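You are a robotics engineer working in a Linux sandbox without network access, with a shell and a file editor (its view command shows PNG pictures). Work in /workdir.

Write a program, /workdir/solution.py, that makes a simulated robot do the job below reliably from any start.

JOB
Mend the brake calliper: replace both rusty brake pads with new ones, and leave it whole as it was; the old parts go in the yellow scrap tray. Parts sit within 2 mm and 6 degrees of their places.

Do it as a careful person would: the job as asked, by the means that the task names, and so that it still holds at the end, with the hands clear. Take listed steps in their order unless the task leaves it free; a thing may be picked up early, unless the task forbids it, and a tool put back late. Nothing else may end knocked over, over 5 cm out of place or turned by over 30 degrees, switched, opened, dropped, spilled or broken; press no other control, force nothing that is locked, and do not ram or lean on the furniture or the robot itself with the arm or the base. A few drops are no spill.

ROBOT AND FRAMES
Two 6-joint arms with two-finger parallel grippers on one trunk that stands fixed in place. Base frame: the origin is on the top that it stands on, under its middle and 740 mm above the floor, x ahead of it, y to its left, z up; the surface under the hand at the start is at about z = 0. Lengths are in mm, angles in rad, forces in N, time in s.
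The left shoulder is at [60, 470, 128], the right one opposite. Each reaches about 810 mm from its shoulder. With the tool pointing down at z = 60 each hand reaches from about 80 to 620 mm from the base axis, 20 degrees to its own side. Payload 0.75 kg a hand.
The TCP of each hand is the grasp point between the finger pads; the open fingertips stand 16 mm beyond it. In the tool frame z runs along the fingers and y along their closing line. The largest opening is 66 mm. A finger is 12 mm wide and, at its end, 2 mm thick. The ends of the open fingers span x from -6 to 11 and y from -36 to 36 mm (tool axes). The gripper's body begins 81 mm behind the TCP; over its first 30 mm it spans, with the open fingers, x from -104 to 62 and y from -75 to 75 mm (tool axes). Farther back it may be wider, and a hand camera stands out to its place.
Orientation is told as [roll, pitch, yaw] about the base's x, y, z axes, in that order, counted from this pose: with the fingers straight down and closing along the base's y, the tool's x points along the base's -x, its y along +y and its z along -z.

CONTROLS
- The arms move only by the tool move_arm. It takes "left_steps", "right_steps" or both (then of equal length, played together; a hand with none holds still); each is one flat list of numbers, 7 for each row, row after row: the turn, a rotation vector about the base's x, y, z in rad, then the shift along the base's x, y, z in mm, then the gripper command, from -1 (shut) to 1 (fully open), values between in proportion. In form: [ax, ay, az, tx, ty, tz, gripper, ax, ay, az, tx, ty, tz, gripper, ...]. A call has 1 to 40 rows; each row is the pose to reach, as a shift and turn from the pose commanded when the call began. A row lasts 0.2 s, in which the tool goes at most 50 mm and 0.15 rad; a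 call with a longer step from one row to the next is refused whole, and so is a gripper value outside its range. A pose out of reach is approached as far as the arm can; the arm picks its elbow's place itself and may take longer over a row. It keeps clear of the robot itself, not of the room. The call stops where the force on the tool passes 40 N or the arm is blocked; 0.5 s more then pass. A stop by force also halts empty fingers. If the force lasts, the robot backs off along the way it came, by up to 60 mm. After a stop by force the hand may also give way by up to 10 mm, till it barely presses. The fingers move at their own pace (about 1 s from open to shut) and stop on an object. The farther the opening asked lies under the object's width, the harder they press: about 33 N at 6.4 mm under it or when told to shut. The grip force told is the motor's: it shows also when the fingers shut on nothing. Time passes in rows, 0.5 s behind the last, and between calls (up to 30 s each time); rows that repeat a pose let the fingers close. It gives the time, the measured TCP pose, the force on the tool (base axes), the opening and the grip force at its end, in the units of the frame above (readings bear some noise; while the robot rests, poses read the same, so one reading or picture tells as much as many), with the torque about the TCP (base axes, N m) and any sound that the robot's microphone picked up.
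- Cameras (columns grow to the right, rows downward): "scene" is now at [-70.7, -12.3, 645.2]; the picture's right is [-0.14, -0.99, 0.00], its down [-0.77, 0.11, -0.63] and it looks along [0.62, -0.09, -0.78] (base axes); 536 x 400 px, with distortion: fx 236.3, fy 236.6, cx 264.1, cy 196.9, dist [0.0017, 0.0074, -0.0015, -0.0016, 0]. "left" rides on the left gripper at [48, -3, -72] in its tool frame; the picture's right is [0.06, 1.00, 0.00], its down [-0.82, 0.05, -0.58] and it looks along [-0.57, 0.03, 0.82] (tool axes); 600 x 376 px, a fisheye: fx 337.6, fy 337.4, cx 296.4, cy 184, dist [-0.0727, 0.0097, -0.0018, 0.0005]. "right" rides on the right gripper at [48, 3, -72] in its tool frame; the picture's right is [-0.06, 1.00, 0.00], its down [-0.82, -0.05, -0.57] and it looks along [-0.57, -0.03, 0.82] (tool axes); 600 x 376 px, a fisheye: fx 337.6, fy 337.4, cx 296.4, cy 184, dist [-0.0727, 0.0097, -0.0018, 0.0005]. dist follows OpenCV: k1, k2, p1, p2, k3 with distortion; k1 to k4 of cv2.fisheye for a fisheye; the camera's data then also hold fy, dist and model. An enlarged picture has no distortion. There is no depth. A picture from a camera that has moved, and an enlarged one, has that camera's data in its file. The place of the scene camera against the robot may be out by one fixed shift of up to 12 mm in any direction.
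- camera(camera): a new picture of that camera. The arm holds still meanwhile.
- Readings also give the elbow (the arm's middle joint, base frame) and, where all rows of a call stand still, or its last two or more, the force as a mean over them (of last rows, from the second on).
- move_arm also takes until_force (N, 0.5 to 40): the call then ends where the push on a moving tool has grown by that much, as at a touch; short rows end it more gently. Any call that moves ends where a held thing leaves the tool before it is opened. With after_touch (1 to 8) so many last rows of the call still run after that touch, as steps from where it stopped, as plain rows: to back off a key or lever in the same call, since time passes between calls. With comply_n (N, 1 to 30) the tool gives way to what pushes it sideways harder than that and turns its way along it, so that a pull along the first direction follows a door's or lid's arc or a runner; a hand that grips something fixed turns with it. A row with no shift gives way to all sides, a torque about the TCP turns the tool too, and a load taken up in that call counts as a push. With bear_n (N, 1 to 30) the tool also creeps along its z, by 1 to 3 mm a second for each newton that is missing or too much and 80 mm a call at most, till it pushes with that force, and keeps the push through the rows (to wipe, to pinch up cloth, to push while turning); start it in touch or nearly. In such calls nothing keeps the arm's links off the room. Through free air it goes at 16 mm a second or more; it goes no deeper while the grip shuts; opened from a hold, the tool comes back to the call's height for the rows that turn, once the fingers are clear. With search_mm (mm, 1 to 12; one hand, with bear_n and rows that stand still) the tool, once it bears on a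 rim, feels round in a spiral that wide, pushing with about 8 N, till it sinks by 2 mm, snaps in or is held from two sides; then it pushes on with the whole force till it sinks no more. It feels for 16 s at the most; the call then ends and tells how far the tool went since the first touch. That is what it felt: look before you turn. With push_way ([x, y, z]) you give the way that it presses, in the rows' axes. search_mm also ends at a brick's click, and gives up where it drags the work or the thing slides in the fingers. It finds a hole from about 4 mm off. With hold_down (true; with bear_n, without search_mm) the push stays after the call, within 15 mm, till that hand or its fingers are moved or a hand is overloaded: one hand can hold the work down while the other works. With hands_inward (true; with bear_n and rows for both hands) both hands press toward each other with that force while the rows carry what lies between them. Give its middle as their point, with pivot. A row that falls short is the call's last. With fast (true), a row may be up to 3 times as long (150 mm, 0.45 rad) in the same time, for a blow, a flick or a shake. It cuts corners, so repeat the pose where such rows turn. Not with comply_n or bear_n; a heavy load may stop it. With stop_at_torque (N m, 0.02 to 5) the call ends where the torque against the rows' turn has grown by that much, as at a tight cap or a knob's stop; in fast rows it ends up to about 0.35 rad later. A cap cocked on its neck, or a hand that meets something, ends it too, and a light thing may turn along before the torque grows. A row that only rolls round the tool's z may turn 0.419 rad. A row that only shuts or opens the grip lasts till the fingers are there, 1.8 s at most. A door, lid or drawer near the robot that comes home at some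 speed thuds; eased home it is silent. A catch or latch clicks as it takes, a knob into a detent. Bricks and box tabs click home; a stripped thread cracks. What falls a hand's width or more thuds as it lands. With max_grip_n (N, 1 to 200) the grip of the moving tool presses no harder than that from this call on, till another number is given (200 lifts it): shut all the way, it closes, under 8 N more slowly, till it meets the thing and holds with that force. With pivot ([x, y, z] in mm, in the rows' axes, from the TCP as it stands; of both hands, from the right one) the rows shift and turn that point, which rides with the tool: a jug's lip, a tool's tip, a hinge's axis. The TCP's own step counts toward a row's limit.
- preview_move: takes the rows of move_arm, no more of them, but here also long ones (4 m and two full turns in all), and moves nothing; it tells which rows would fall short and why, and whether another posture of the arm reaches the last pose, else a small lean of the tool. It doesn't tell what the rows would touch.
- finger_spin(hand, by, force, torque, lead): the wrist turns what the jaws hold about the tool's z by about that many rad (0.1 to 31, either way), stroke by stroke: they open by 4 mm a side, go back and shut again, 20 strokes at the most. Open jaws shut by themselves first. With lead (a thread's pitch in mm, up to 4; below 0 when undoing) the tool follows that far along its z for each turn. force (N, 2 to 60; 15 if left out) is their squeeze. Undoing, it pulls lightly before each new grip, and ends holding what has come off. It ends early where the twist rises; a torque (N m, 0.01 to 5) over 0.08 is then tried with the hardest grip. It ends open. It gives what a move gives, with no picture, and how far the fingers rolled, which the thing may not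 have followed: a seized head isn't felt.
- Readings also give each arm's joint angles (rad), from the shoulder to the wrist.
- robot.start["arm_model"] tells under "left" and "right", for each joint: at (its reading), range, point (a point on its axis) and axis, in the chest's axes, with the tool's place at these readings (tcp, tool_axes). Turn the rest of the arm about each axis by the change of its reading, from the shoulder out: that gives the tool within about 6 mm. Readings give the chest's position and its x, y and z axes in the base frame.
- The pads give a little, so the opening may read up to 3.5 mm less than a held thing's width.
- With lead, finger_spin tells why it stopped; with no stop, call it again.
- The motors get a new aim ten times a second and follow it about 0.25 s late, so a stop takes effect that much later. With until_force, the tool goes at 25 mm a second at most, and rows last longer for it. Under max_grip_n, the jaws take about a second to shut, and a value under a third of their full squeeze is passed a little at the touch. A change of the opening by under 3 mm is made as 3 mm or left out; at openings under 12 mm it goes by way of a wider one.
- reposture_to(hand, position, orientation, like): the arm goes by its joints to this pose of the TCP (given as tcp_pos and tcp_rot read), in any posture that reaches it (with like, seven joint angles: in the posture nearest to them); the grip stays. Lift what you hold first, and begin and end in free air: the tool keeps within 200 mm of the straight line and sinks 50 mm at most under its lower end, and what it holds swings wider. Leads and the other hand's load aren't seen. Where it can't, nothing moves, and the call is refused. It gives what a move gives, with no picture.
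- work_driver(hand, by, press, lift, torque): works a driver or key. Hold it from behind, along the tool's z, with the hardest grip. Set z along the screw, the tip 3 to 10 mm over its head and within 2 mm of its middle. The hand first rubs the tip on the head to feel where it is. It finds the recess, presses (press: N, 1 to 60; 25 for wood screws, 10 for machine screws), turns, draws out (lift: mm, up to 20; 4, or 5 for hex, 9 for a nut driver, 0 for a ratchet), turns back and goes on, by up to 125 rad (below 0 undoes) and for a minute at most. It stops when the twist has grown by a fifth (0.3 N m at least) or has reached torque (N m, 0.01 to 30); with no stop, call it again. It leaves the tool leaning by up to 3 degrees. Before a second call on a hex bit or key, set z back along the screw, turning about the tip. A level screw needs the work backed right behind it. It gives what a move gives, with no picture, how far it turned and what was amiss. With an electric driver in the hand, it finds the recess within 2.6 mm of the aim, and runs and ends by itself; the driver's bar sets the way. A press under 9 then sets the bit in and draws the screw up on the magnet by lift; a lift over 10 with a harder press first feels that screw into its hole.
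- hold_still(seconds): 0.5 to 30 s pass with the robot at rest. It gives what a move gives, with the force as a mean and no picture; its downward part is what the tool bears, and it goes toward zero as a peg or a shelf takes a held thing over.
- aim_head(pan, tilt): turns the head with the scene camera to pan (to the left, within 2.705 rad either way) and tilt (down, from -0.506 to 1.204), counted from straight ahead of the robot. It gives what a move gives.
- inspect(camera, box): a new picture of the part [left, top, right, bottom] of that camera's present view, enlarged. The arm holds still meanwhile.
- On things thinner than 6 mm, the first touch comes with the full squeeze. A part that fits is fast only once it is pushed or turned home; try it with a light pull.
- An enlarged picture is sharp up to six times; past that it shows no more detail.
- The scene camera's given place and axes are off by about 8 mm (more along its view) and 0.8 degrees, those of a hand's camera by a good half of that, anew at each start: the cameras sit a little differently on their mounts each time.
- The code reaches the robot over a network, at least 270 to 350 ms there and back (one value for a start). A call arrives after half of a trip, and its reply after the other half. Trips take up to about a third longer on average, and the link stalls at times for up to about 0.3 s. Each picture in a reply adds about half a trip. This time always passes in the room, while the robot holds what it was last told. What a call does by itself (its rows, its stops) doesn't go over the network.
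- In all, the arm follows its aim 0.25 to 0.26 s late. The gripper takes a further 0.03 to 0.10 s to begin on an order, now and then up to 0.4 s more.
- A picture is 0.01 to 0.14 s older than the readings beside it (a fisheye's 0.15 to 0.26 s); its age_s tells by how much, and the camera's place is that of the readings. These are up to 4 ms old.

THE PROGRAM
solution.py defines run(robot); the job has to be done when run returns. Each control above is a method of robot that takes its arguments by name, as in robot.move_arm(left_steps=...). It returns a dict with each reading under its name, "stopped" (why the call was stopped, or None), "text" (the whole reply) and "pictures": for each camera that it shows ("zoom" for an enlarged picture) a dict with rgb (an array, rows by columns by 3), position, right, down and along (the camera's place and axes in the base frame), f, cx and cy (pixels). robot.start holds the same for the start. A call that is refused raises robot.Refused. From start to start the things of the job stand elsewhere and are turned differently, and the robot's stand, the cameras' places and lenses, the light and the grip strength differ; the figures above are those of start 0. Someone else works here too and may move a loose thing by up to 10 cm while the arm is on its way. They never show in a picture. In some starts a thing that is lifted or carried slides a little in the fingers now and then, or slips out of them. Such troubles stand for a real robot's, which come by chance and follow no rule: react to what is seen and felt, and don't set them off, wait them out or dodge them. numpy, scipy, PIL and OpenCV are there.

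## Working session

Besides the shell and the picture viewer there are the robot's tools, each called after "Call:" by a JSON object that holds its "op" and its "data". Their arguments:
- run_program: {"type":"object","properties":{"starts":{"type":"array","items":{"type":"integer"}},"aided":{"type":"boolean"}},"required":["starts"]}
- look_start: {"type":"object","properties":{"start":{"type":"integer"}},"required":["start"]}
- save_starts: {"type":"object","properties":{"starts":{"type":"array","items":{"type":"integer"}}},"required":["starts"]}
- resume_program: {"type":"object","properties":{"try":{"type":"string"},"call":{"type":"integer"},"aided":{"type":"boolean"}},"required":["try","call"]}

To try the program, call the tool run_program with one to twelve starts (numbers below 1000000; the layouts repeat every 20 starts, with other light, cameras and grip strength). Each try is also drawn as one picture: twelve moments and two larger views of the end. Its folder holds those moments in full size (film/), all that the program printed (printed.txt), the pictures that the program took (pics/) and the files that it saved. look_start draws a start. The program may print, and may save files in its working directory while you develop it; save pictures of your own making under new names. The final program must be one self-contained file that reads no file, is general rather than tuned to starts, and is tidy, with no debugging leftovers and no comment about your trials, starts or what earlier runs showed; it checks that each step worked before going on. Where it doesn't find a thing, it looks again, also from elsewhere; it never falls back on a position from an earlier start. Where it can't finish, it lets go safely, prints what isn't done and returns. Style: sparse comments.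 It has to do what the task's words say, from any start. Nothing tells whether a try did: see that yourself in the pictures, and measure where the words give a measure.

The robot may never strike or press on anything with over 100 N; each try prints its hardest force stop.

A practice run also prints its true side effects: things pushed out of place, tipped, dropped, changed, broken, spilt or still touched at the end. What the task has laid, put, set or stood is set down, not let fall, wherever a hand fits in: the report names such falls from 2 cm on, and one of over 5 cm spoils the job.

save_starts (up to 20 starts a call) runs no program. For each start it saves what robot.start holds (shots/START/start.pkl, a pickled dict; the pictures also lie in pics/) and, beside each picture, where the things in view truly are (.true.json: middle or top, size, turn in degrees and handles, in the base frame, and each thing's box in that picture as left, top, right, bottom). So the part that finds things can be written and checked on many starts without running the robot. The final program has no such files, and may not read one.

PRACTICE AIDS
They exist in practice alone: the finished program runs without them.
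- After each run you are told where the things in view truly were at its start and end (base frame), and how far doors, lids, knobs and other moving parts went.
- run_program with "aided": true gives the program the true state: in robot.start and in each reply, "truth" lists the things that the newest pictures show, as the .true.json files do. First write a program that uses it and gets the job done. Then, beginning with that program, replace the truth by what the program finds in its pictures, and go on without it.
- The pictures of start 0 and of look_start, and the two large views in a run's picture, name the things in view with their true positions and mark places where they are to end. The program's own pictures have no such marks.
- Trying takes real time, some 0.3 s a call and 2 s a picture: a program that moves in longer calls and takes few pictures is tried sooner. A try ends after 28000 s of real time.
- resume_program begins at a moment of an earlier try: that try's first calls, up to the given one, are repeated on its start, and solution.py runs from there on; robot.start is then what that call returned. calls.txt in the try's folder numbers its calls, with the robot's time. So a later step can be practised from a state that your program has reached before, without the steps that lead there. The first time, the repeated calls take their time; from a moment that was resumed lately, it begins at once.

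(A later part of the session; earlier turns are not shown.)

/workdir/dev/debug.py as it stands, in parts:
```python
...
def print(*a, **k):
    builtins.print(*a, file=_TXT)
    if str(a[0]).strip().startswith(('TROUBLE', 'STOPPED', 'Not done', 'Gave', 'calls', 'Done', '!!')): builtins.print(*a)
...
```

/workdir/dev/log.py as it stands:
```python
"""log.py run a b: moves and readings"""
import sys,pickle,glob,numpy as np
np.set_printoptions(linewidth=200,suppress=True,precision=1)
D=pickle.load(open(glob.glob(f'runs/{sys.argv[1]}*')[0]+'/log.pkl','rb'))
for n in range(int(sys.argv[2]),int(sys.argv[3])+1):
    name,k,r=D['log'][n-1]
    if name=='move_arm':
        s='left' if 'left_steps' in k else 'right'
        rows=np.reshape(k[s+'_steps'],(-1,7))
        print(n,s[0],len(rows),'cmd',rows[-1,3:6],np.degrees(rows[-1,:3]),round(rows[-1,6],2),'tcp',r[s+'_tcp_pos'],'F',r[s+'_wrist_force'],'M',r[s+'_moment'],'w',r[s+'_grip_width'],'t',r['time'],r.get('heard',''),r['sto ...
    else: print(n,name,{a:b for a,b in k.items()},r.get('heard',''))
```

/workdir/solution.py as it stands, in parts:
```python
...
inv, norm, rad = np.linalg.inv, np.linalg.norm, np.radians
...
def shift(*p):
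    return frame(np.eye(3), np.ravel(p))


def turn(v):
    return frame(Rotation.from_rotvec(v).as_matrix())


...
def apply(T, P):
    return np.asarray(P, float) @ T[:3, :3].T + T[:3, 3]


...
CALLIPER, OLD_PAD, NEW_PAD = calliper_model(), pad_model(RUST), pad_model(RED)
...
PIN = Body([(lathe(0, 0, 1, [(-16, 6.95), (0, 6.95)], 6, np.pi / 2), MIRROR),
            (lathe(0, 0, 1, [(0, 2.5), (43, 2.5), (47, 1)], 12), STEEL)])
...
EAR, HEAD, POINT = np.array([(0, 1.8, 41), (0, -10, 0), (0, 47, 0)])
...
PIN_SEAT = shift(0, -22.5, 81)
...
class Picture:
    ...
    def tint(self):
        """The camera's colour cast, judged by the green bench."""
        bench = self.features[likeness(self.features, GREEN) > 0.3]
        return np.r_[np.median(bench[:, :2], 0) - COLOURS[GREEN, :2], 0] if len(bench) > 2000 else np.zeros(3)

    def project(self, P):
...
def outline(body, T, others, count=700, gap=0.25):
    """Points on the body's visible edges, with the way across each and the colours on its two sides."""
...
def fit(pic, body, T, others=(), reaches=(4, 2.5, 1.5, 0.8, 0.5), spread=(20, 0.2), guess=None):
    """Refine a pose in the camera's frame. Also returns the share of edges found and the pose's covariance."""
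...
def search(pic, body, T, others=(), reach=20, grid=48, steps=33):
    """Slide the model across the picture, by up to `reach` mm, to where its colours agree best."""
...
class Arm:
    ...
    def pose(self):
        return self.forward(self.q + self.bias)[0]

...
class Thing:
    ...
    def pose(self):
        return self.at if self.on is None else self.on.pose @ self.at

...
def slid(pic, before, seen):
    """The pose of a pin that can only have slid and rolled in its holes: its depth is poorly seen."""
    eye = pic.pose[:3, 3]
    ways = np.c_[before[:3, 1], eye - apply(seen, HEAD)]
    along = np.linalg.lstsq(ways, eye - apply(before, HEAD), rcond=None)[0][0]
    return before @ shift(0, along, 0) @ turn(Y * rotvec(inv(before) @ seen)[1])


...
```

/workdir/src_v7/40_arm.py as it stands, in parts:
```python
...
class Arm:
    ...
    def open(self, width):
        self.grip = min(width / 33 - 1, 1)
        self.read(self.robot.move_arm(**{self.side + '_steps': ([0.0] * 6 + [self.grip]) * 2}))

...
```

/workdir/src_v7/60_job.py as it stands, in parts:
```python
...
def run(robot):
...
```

View /workdir/runs/041_start17216/film.png

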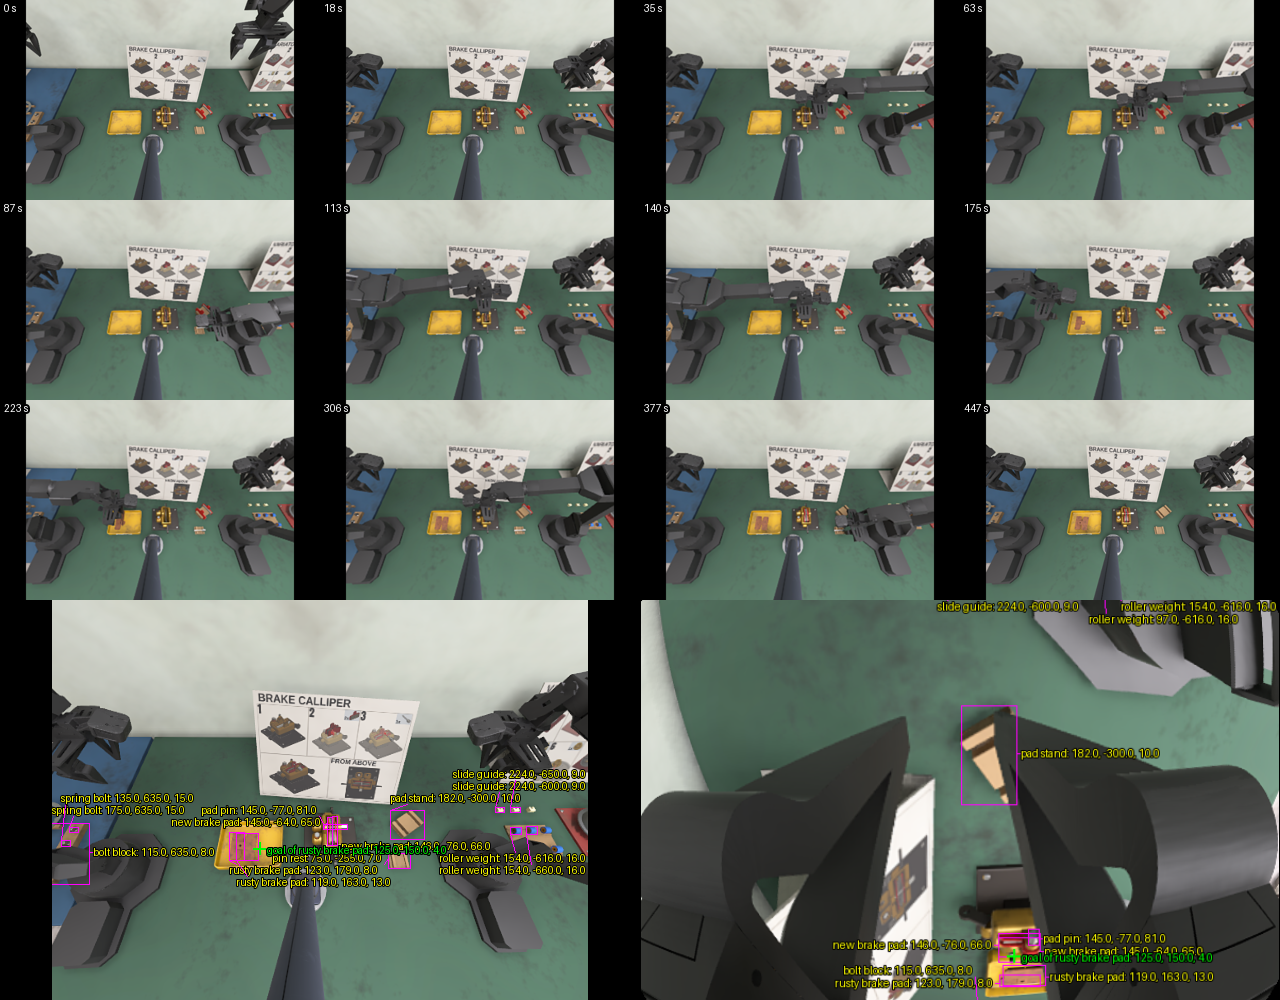

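```bash
cd /workdir && sed -n '62,104p' runs/041_start19218/calls.txt | tr '\n' ';'; echo; echo; sed -n '350,365p' runs/041_start12211/calls.txt | tr '\n' ';'; echo; echo; sed -n '42,52p' runs/041_start18217/calls.txt | tr '\n' ';'; echo; python3 - <<'E'
import glob,cv2,numpy as np,os
def pics(run):
    d=f'runs/{run}'
    calls=[l.split() for l in open(d+'/calls.txt') if l.split() and l.split()[0].isdigit()]
    shots=[int(c[0]) for c in calls if c[3] in('inspect','camera')]
    files=[f for f in sorted(glob.glob(d+'/pics/*.png')) if not os.path.basename(f).startswith('000')]
    print(run,len(shots),len(files))
    return dict(zip(shots,files))
ims=[]
def add(run,lo,hi,n):
    P=pics(run); ks=[k for k in P if lo<=k<=hi][-n:]
    for k in ks:
        im=cv2.resize(cv2.imread(P[k]),(240,240)); cv2.putText(im,f'{run[9:]}:{k}',(3,14),0,0.5,(255,255,255)); ims.append(im)
add('041_start19218',60,76,5); add('041_start19218',90,112,5); add('041_start12211',345,365,5); add('041_start17216',159,173,3); add('041_start17216',318,330,2)
while len(ims)%5: ims.append(np.zeros_like(ims[0]))
cv2.imwrite('/tmp/m.png',np.vstack([np.hstack(ims[i:i+5]) for i in range(0,len(ims),5)]))
E
```

```text
62 78.6 s move_arm;63 80.0 s move_arm;64 81.6 s move_arm;65 82.6 s move_arm;66 82.9 s inspect;67 83.5 s inspect;68 86.0 s move_arm;69 87.8 s hold_still;70 89.6 s hold_still;71 91.4 s move_arm;72 92.9 s move_arm;73 93.2 s inspect;74 102.1 s move_arm;75 106.6 s move_arm;76 107.6 s move_arm;77 107.9 s inspect;78 109.9 s move_arm;79 110.9 s move_arm;80 111.2 s inspect;81 113.2 s move_arm;82 114.2 s move_arm;83 115.3 s move_arm;84 115.6 s inspect;85 117.8 s move_arm;86 119.0 s move_arm;87 120.1 s move_arm;88 120.4 s inspect;89 122.5 s move_arm;90 122.8 s inspect;91 125.4 s move_arm;92 127.7 s move_arm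;93 129.9 s move_arm;94 131.9 s move_arm;95 133.9 s move_arm;96 136.1 s move_arm;97 137.2 s move_arm;98 137.5 s inspect;99 139.5 s hold_still;100 139.8 s inspect;101 143.2 s move_arm;102 143.5 s camera;103 145.6 s move_arm;104 145.9 s inspect;

350 517.2 s move_arm;351 518.9 s move_arm;352 520.5 s move_arm;353 522.2 s move_arm;354 524.2 s move_arm;355 526.1 s move_arm;356 528.0 s move_arm;357 529.9 s move_arm;358 531.4 s move_arm;359 533.2 s hold_still;360 535.2 s hold_still;361 538.0 s move_arm;362 539.6 s move_arm;363 540.0 s inspect;364 541.6 s move_arm;365 545.5 s move_arm;

42 59.1 s inspect;43 61.0 s move_arm;44 61.3 s inspect;45 63.1 s move_arm;46 63.5 s inspect;47 65.5 s hold_still;48 65.8 s inspect;49 67.7 s move_arm;50 69.3 s move_arm;51 71.0 s move_arm;52 72.6 s move_arm;
041_start19218 101 101
041_start19218 101 101
041_start12211 106 106
041_start17216 102 102
041_start17216 102 102
```

View /tmp/m.png

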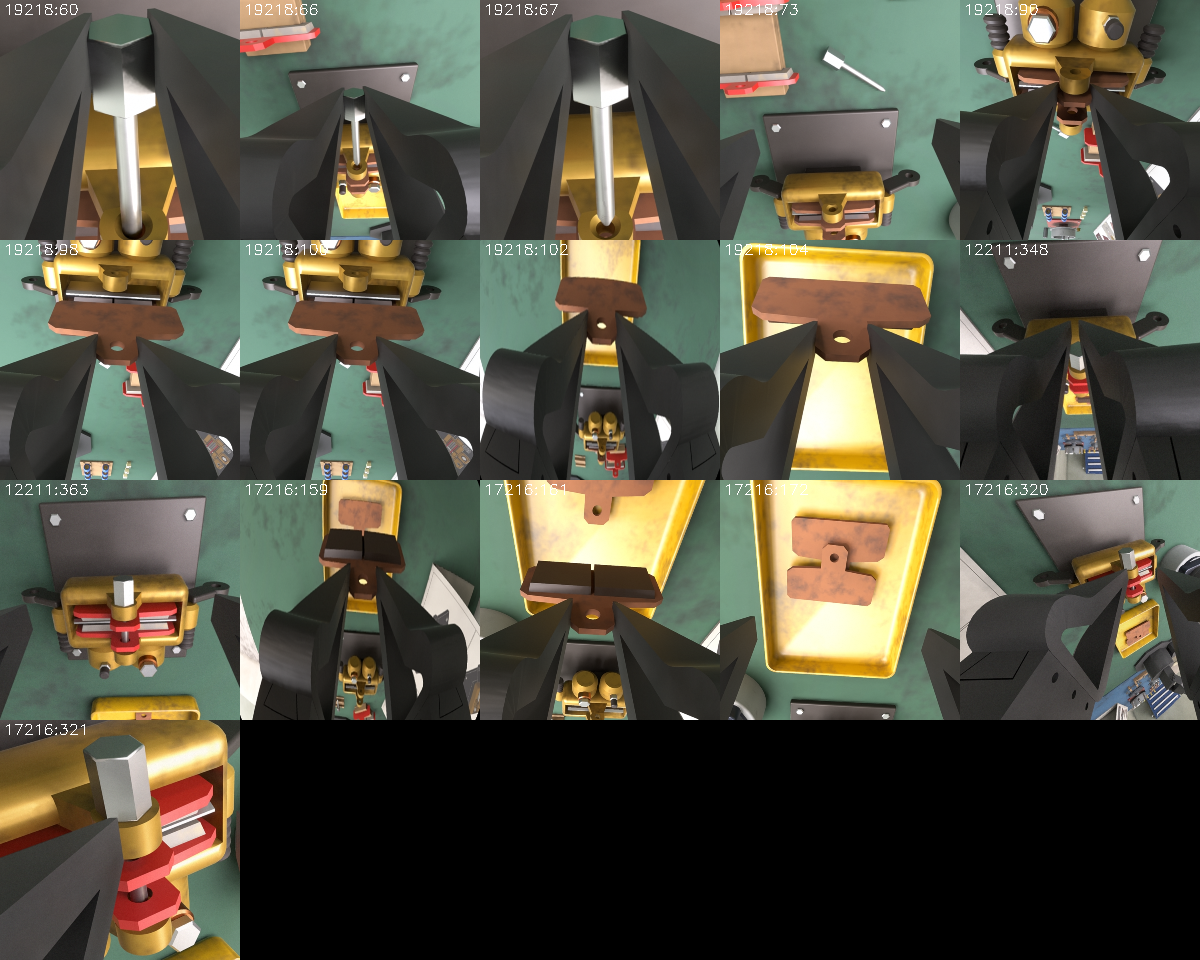

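```bash
cd /workdir && cat dev/S.py | head -30; cat > dev/pinclear.py <<'E'
import sys,glob,os,json,cv2,numpy as np
sys.path.insert(0,'/workdir'); sys.dont_write_bytecode=True
from solution import *
def pics(run):
    d=f'runs/{run}'
    calls=[l.split() for l in open(d+'/calls.txt') if l.split() and l.split()[0].isdigit()]
    shots=[int(c[0]) for c in calls if c[3] in('inspect','camera')]
    files=[f for f in sorted(glob.glob(d+'/pics/*.png')) if not os.path.basename(f).startswith('000')]
    return dict(zip(shots,files))
def load(f,tint=0.0):
    d=json.load(open(f[:-4]+'.json')); d['rgb']=cv2.imread(f)[...,::-1].copy(); return Picture(d,tint)
run,a,b,cx,cy=sys.argv[1],int(sys.argv[2]),int(sys.argv[3]),float(sys.argv[4]),float(sys.argv[5])
P=pics(run); tint=load(f'runs/{run}/pics/000_right.png').tint()
A,B=load(P[a],tint),load(P[b],tint)
C=shift(cx,cy,0); best=None
for dz in (-8,0,8):
  T=search(A,CALLIPER,shift(0,0,dz)@inv(A.pose)@C,(),25)[0]
  r=fit(A,CALLIPER,T,(),(10,7,5,3,2,1.2,0.7,0.5),(15,0.08))
  if best is None or r[1]>best[1]: best=r
Cw=A.pose@best[0]; print('calliper share',round(best[1],2))
res=[]
for out in range(40,66,3):
  for roll in (0,np.pi/6):
    G=Cw@PIN_SEAT@shift(0,-out,0)@turn(Y*roll)
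    T=search(B,PIN,inv(B.pose)@G,(),6,steps=13)[0]
    T,s,_=fit(B,PIN,T,(),(4,3,2,1.2,0.7,0.5),(5,0.1))
    W=B.pose@T; S=slid(B,Cw@PIN_SEAT,W)
    res.append((round(s,2),apply(inv(Cw@PIN_SEAT)@W,POINT).round(1).tolist(),round(-(inv(Cw@PIN_SEAT)@S)[1,3],1),T))
res.sort(key=lambda r:-r[0])
for r in res[:3]: print('share, tip in seat frame, out',r[:3])
im=B.rgb[...,::-1].copy()
for body,T,c in ((PIN,res[0][3],(255,0,255)),(CALLIPER,inv(B.pose)@Cw,(255,255,0))):
  for u,v in B.project(apply(T,outline(body,T,(),3000)[0])): cv2.circle(im,(int(u),int(v)),1,c,-1)
cv2.imwrite('/tmp/m.png',np.hstack([im,B.rgb[...,::-1]]))
E
python3 dev/pinclear.py 041_start19218 66 67 195 -70; echo; for r in 039_start185 039_start190; do grep -n "== scrap" runs/$r/log.txt | head -1; done; python3 dev/log.py 039_start190 52 72 | cut -c1-170
```

```text
import glob,pickle,json,sys,time
for _f in sorted(glob.glob('/workdir/src/*.py')): exec(compile(open(_f).read(),_f,'exec'))
np.set_printoptions(linewidth=200,suppress=True,precision=2)
def loadpic(run,n,kind='zoom'):
    j=json.load(open(f'runs/{run}/pics/{n:03d}_{kind}.json'))
    p={k:(np.array(v,float) if isinstance(v,list) else v) for k,v in j.items()}
    p['rgb']=cv2.imread(f'runs/{run}/pics/{n:03d}_{kind}.png')[...,::-1].copy()
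    return p
def draw(pic,scene,scale=1,bodies=None,gamma=1):
    im=cv2.resize((255*(pic.rgb/255.)**gamma).astype(np.uint8),None,fx=scale,fy=scale,interpolation=cv2.INTER_CUBIC)
    for k,(b,T) in enumerate(scene):
        if bodies is not None and k not in bodies: continue
        P=outline(b,T,scene[:k]+scene[k+1:],2500)[0]
        for u,v in (pic.project(apply(T,P))+0.5)*scale-0.5:
            if 0<=u<im.shape[1]-1 and 0<=v<im.shape[0]-1: im[int(round(v)),int(round(u))]=[(0,255,255),(255,0,255),(255,255,0),(0,255,0)][k%4]
    return im
def tile(ims,cols,out='/tmp/m.png'):
    h=max(i.shape[0] for i in ims);w=max(i.shape[1] for i in ims)
    W=np.zeros((h*((len(ims)+cols-1)//cols),w*cols,3),np.uint8)
    for k,i in enumerate(ims): W[(k//cols)*h:(k//cols)*h+i.shape[0],(k%cols)*w:(k%cols)*w+i.shape[1]]=i
    cv2.imwrite(out,W[...,::-1])
def tcp(r,h): return frame(Rotation.from_euler('xyz',r[h+'_tcp_rot']).as_matrix()@np.diag([-1.,1,-1]),r[h+'_tcp_pos'])
calliper share 0.32
share, tip in seat frame, out (np.float64(0.93), [-0.6, -4.9, 2.5], np.float64(54.2))
share, tip in seat frame, out (np.float64(0.93), [-0.6, -5.0, 2.5], np.float64(54.2))
share, tip in seat frame, out (np.float64(0.93), [-0.6, -5.0, 2.5], np.float64(54.2))

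57:== scrap 76
57:== scrap 84
52 inspect {'camera': 'right', 'box': [221, 104, 373, 257]} 
53 r 4 cmd [-2.2 -4.3  0.2] [ 0.1 -0.2 -0.1] -1.0 tcp [199.3, -131.2, 91.4] F [3.3, 8.9, 0.9] M [0.29, 0.0, -0.07] w 10.8 t 69.8  
54 inspect {'camera': 'right', 'box': [221, 104, 373, 256]} 
55 r 1 cmd [-2.6  8.2  5.4] [ 1.5 -0.2  0.5] -1.0 tcp [199.2, -131.6, 91.4] F [2.2, 3.5, -0.2] M [0.14, -0.04, 0.01] w 10.8 t 71.5  
56 r 4 cmd [ 1.3 -6.6 -0.7] [0.5 0.1 0.2] -1.0 tcp [199.2, -136.5, 90.9] F [3.5, 7.9, 0.6] M [0.03, -0.04, -0.09] w 10.8 t 73.2 pop 
57 r 4 cmd [-1.  -4.8 -0.2] [-0.  0.  0.] -1.0 tcp [198.8, -141.0, 90.7] F [4.2, 8.1, 0.0] M [-0.07, 0.0, -0.07] w 10.8 t 74.8  
58 r 4 cmd [-1.3 -4.6 -0.3] [-0.1  0.   0.1] -1.0 tcp [198.5, -145.7, 90.9] F [4.4, 7.1, -0.2] M [-0.11, 0.03, -0.15] w 10.8 t 76.4  
59 r 4 cmd [-2.1 -4.3 -0.3] [-0.   0.   0.3] -1.0 tcp [196.7, -151.7, 91.0] F [3.6, 6.0, 0.1] M [-0.07, -0.01, -0.13] w 10.8 t 78.0  
60 r 4 cmd [ 2.1 -6.3  0.2] [ 0.1 -0.1 -0.3] -1.0 tcp [194.3, -157.1, 92.3] F [2.3, 7.2, -0.5] M [-0.12, 0.0, -0.03] w 10.8 t 79.7  
61 r 4 cmd [ 1.  -5.6 -0.7] [ 0.   0.  -0.1] -1.0 tcp [196.3, -162.9, 91.1] F [2.3, 7.2, 0.4] M [-0.12, 0.02, -0.02] w 10.8 t 81.3  
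62 r 1 cmd [-0.5 -0.7  0.2] [-0.3  0.2  0.1] -1.0 tcp [196.1, -163.4, 91.4] F [2.8, 6.4, -0.1] M [-0.05, 0.01, -0.03] w 10.8 t 82.3  
63 inspect {'camera': 'right', 'box': [122, 18, 479, 376]} 
64 inspect {'camera': 'right', 'box': [221, 105, 373, 257]} 
65 r 10 cmd [ -69.  -100.7    4.2] [-0.7 -5.8 -0.5] -1.0 tcp [131.3, -264.2, 102.3] F [2.4, 0.3, 2.4] M [-0.05, 0.07, 0.06] w 10.8 t 86.4  
66 inspect {'camera': 'right', 'box': [182, 0, 443, 261]} 
67 inspect {'camera': 'right', 'box': [221, 106, 372, 257]} 
68 r 3 cmd [  1.  -20.6 -43.4] [-0.5  0.7  0.6] -1.0 tcp [127.8, -284.0, 59.5] F [-2.0, 1.3, 2.8] M [-0.07, 0.03, -0.06] w 10.8 t 89.2  
69 inspect {'camera': 'right', 'box': [199, 61, 392, 254]} 
70 inspect {'camera': 'right', 'box': [222, 102, 373, 254]} 
71 r 5 cmd [  2.1  -0.2 -25.6] [ 0.4 -0.   0.1] -1.0 tcp [129.7, -285.2, 33.8] F [-1.0, 0.4, 2.8] M [-0.06, 0.07, -0.06] w 10.8 t 92.2  
72 r 1 cmd [0.2 5.1 2.7] [ 0.6 -0.2  0.1] -1.0 tcp [129.7, -284.4, 33.2] F [-3.7, -2.9, 0.7] M [-0.03, 0.0, -0.04] w 10.8 t 93.3  
```

View /tmp/m.png

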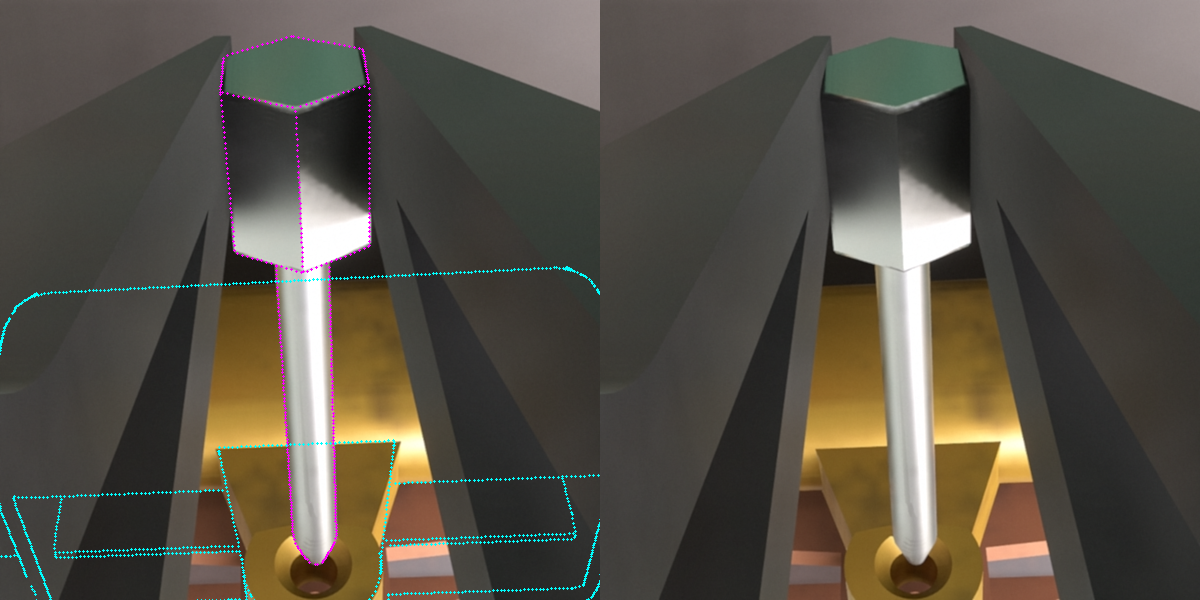

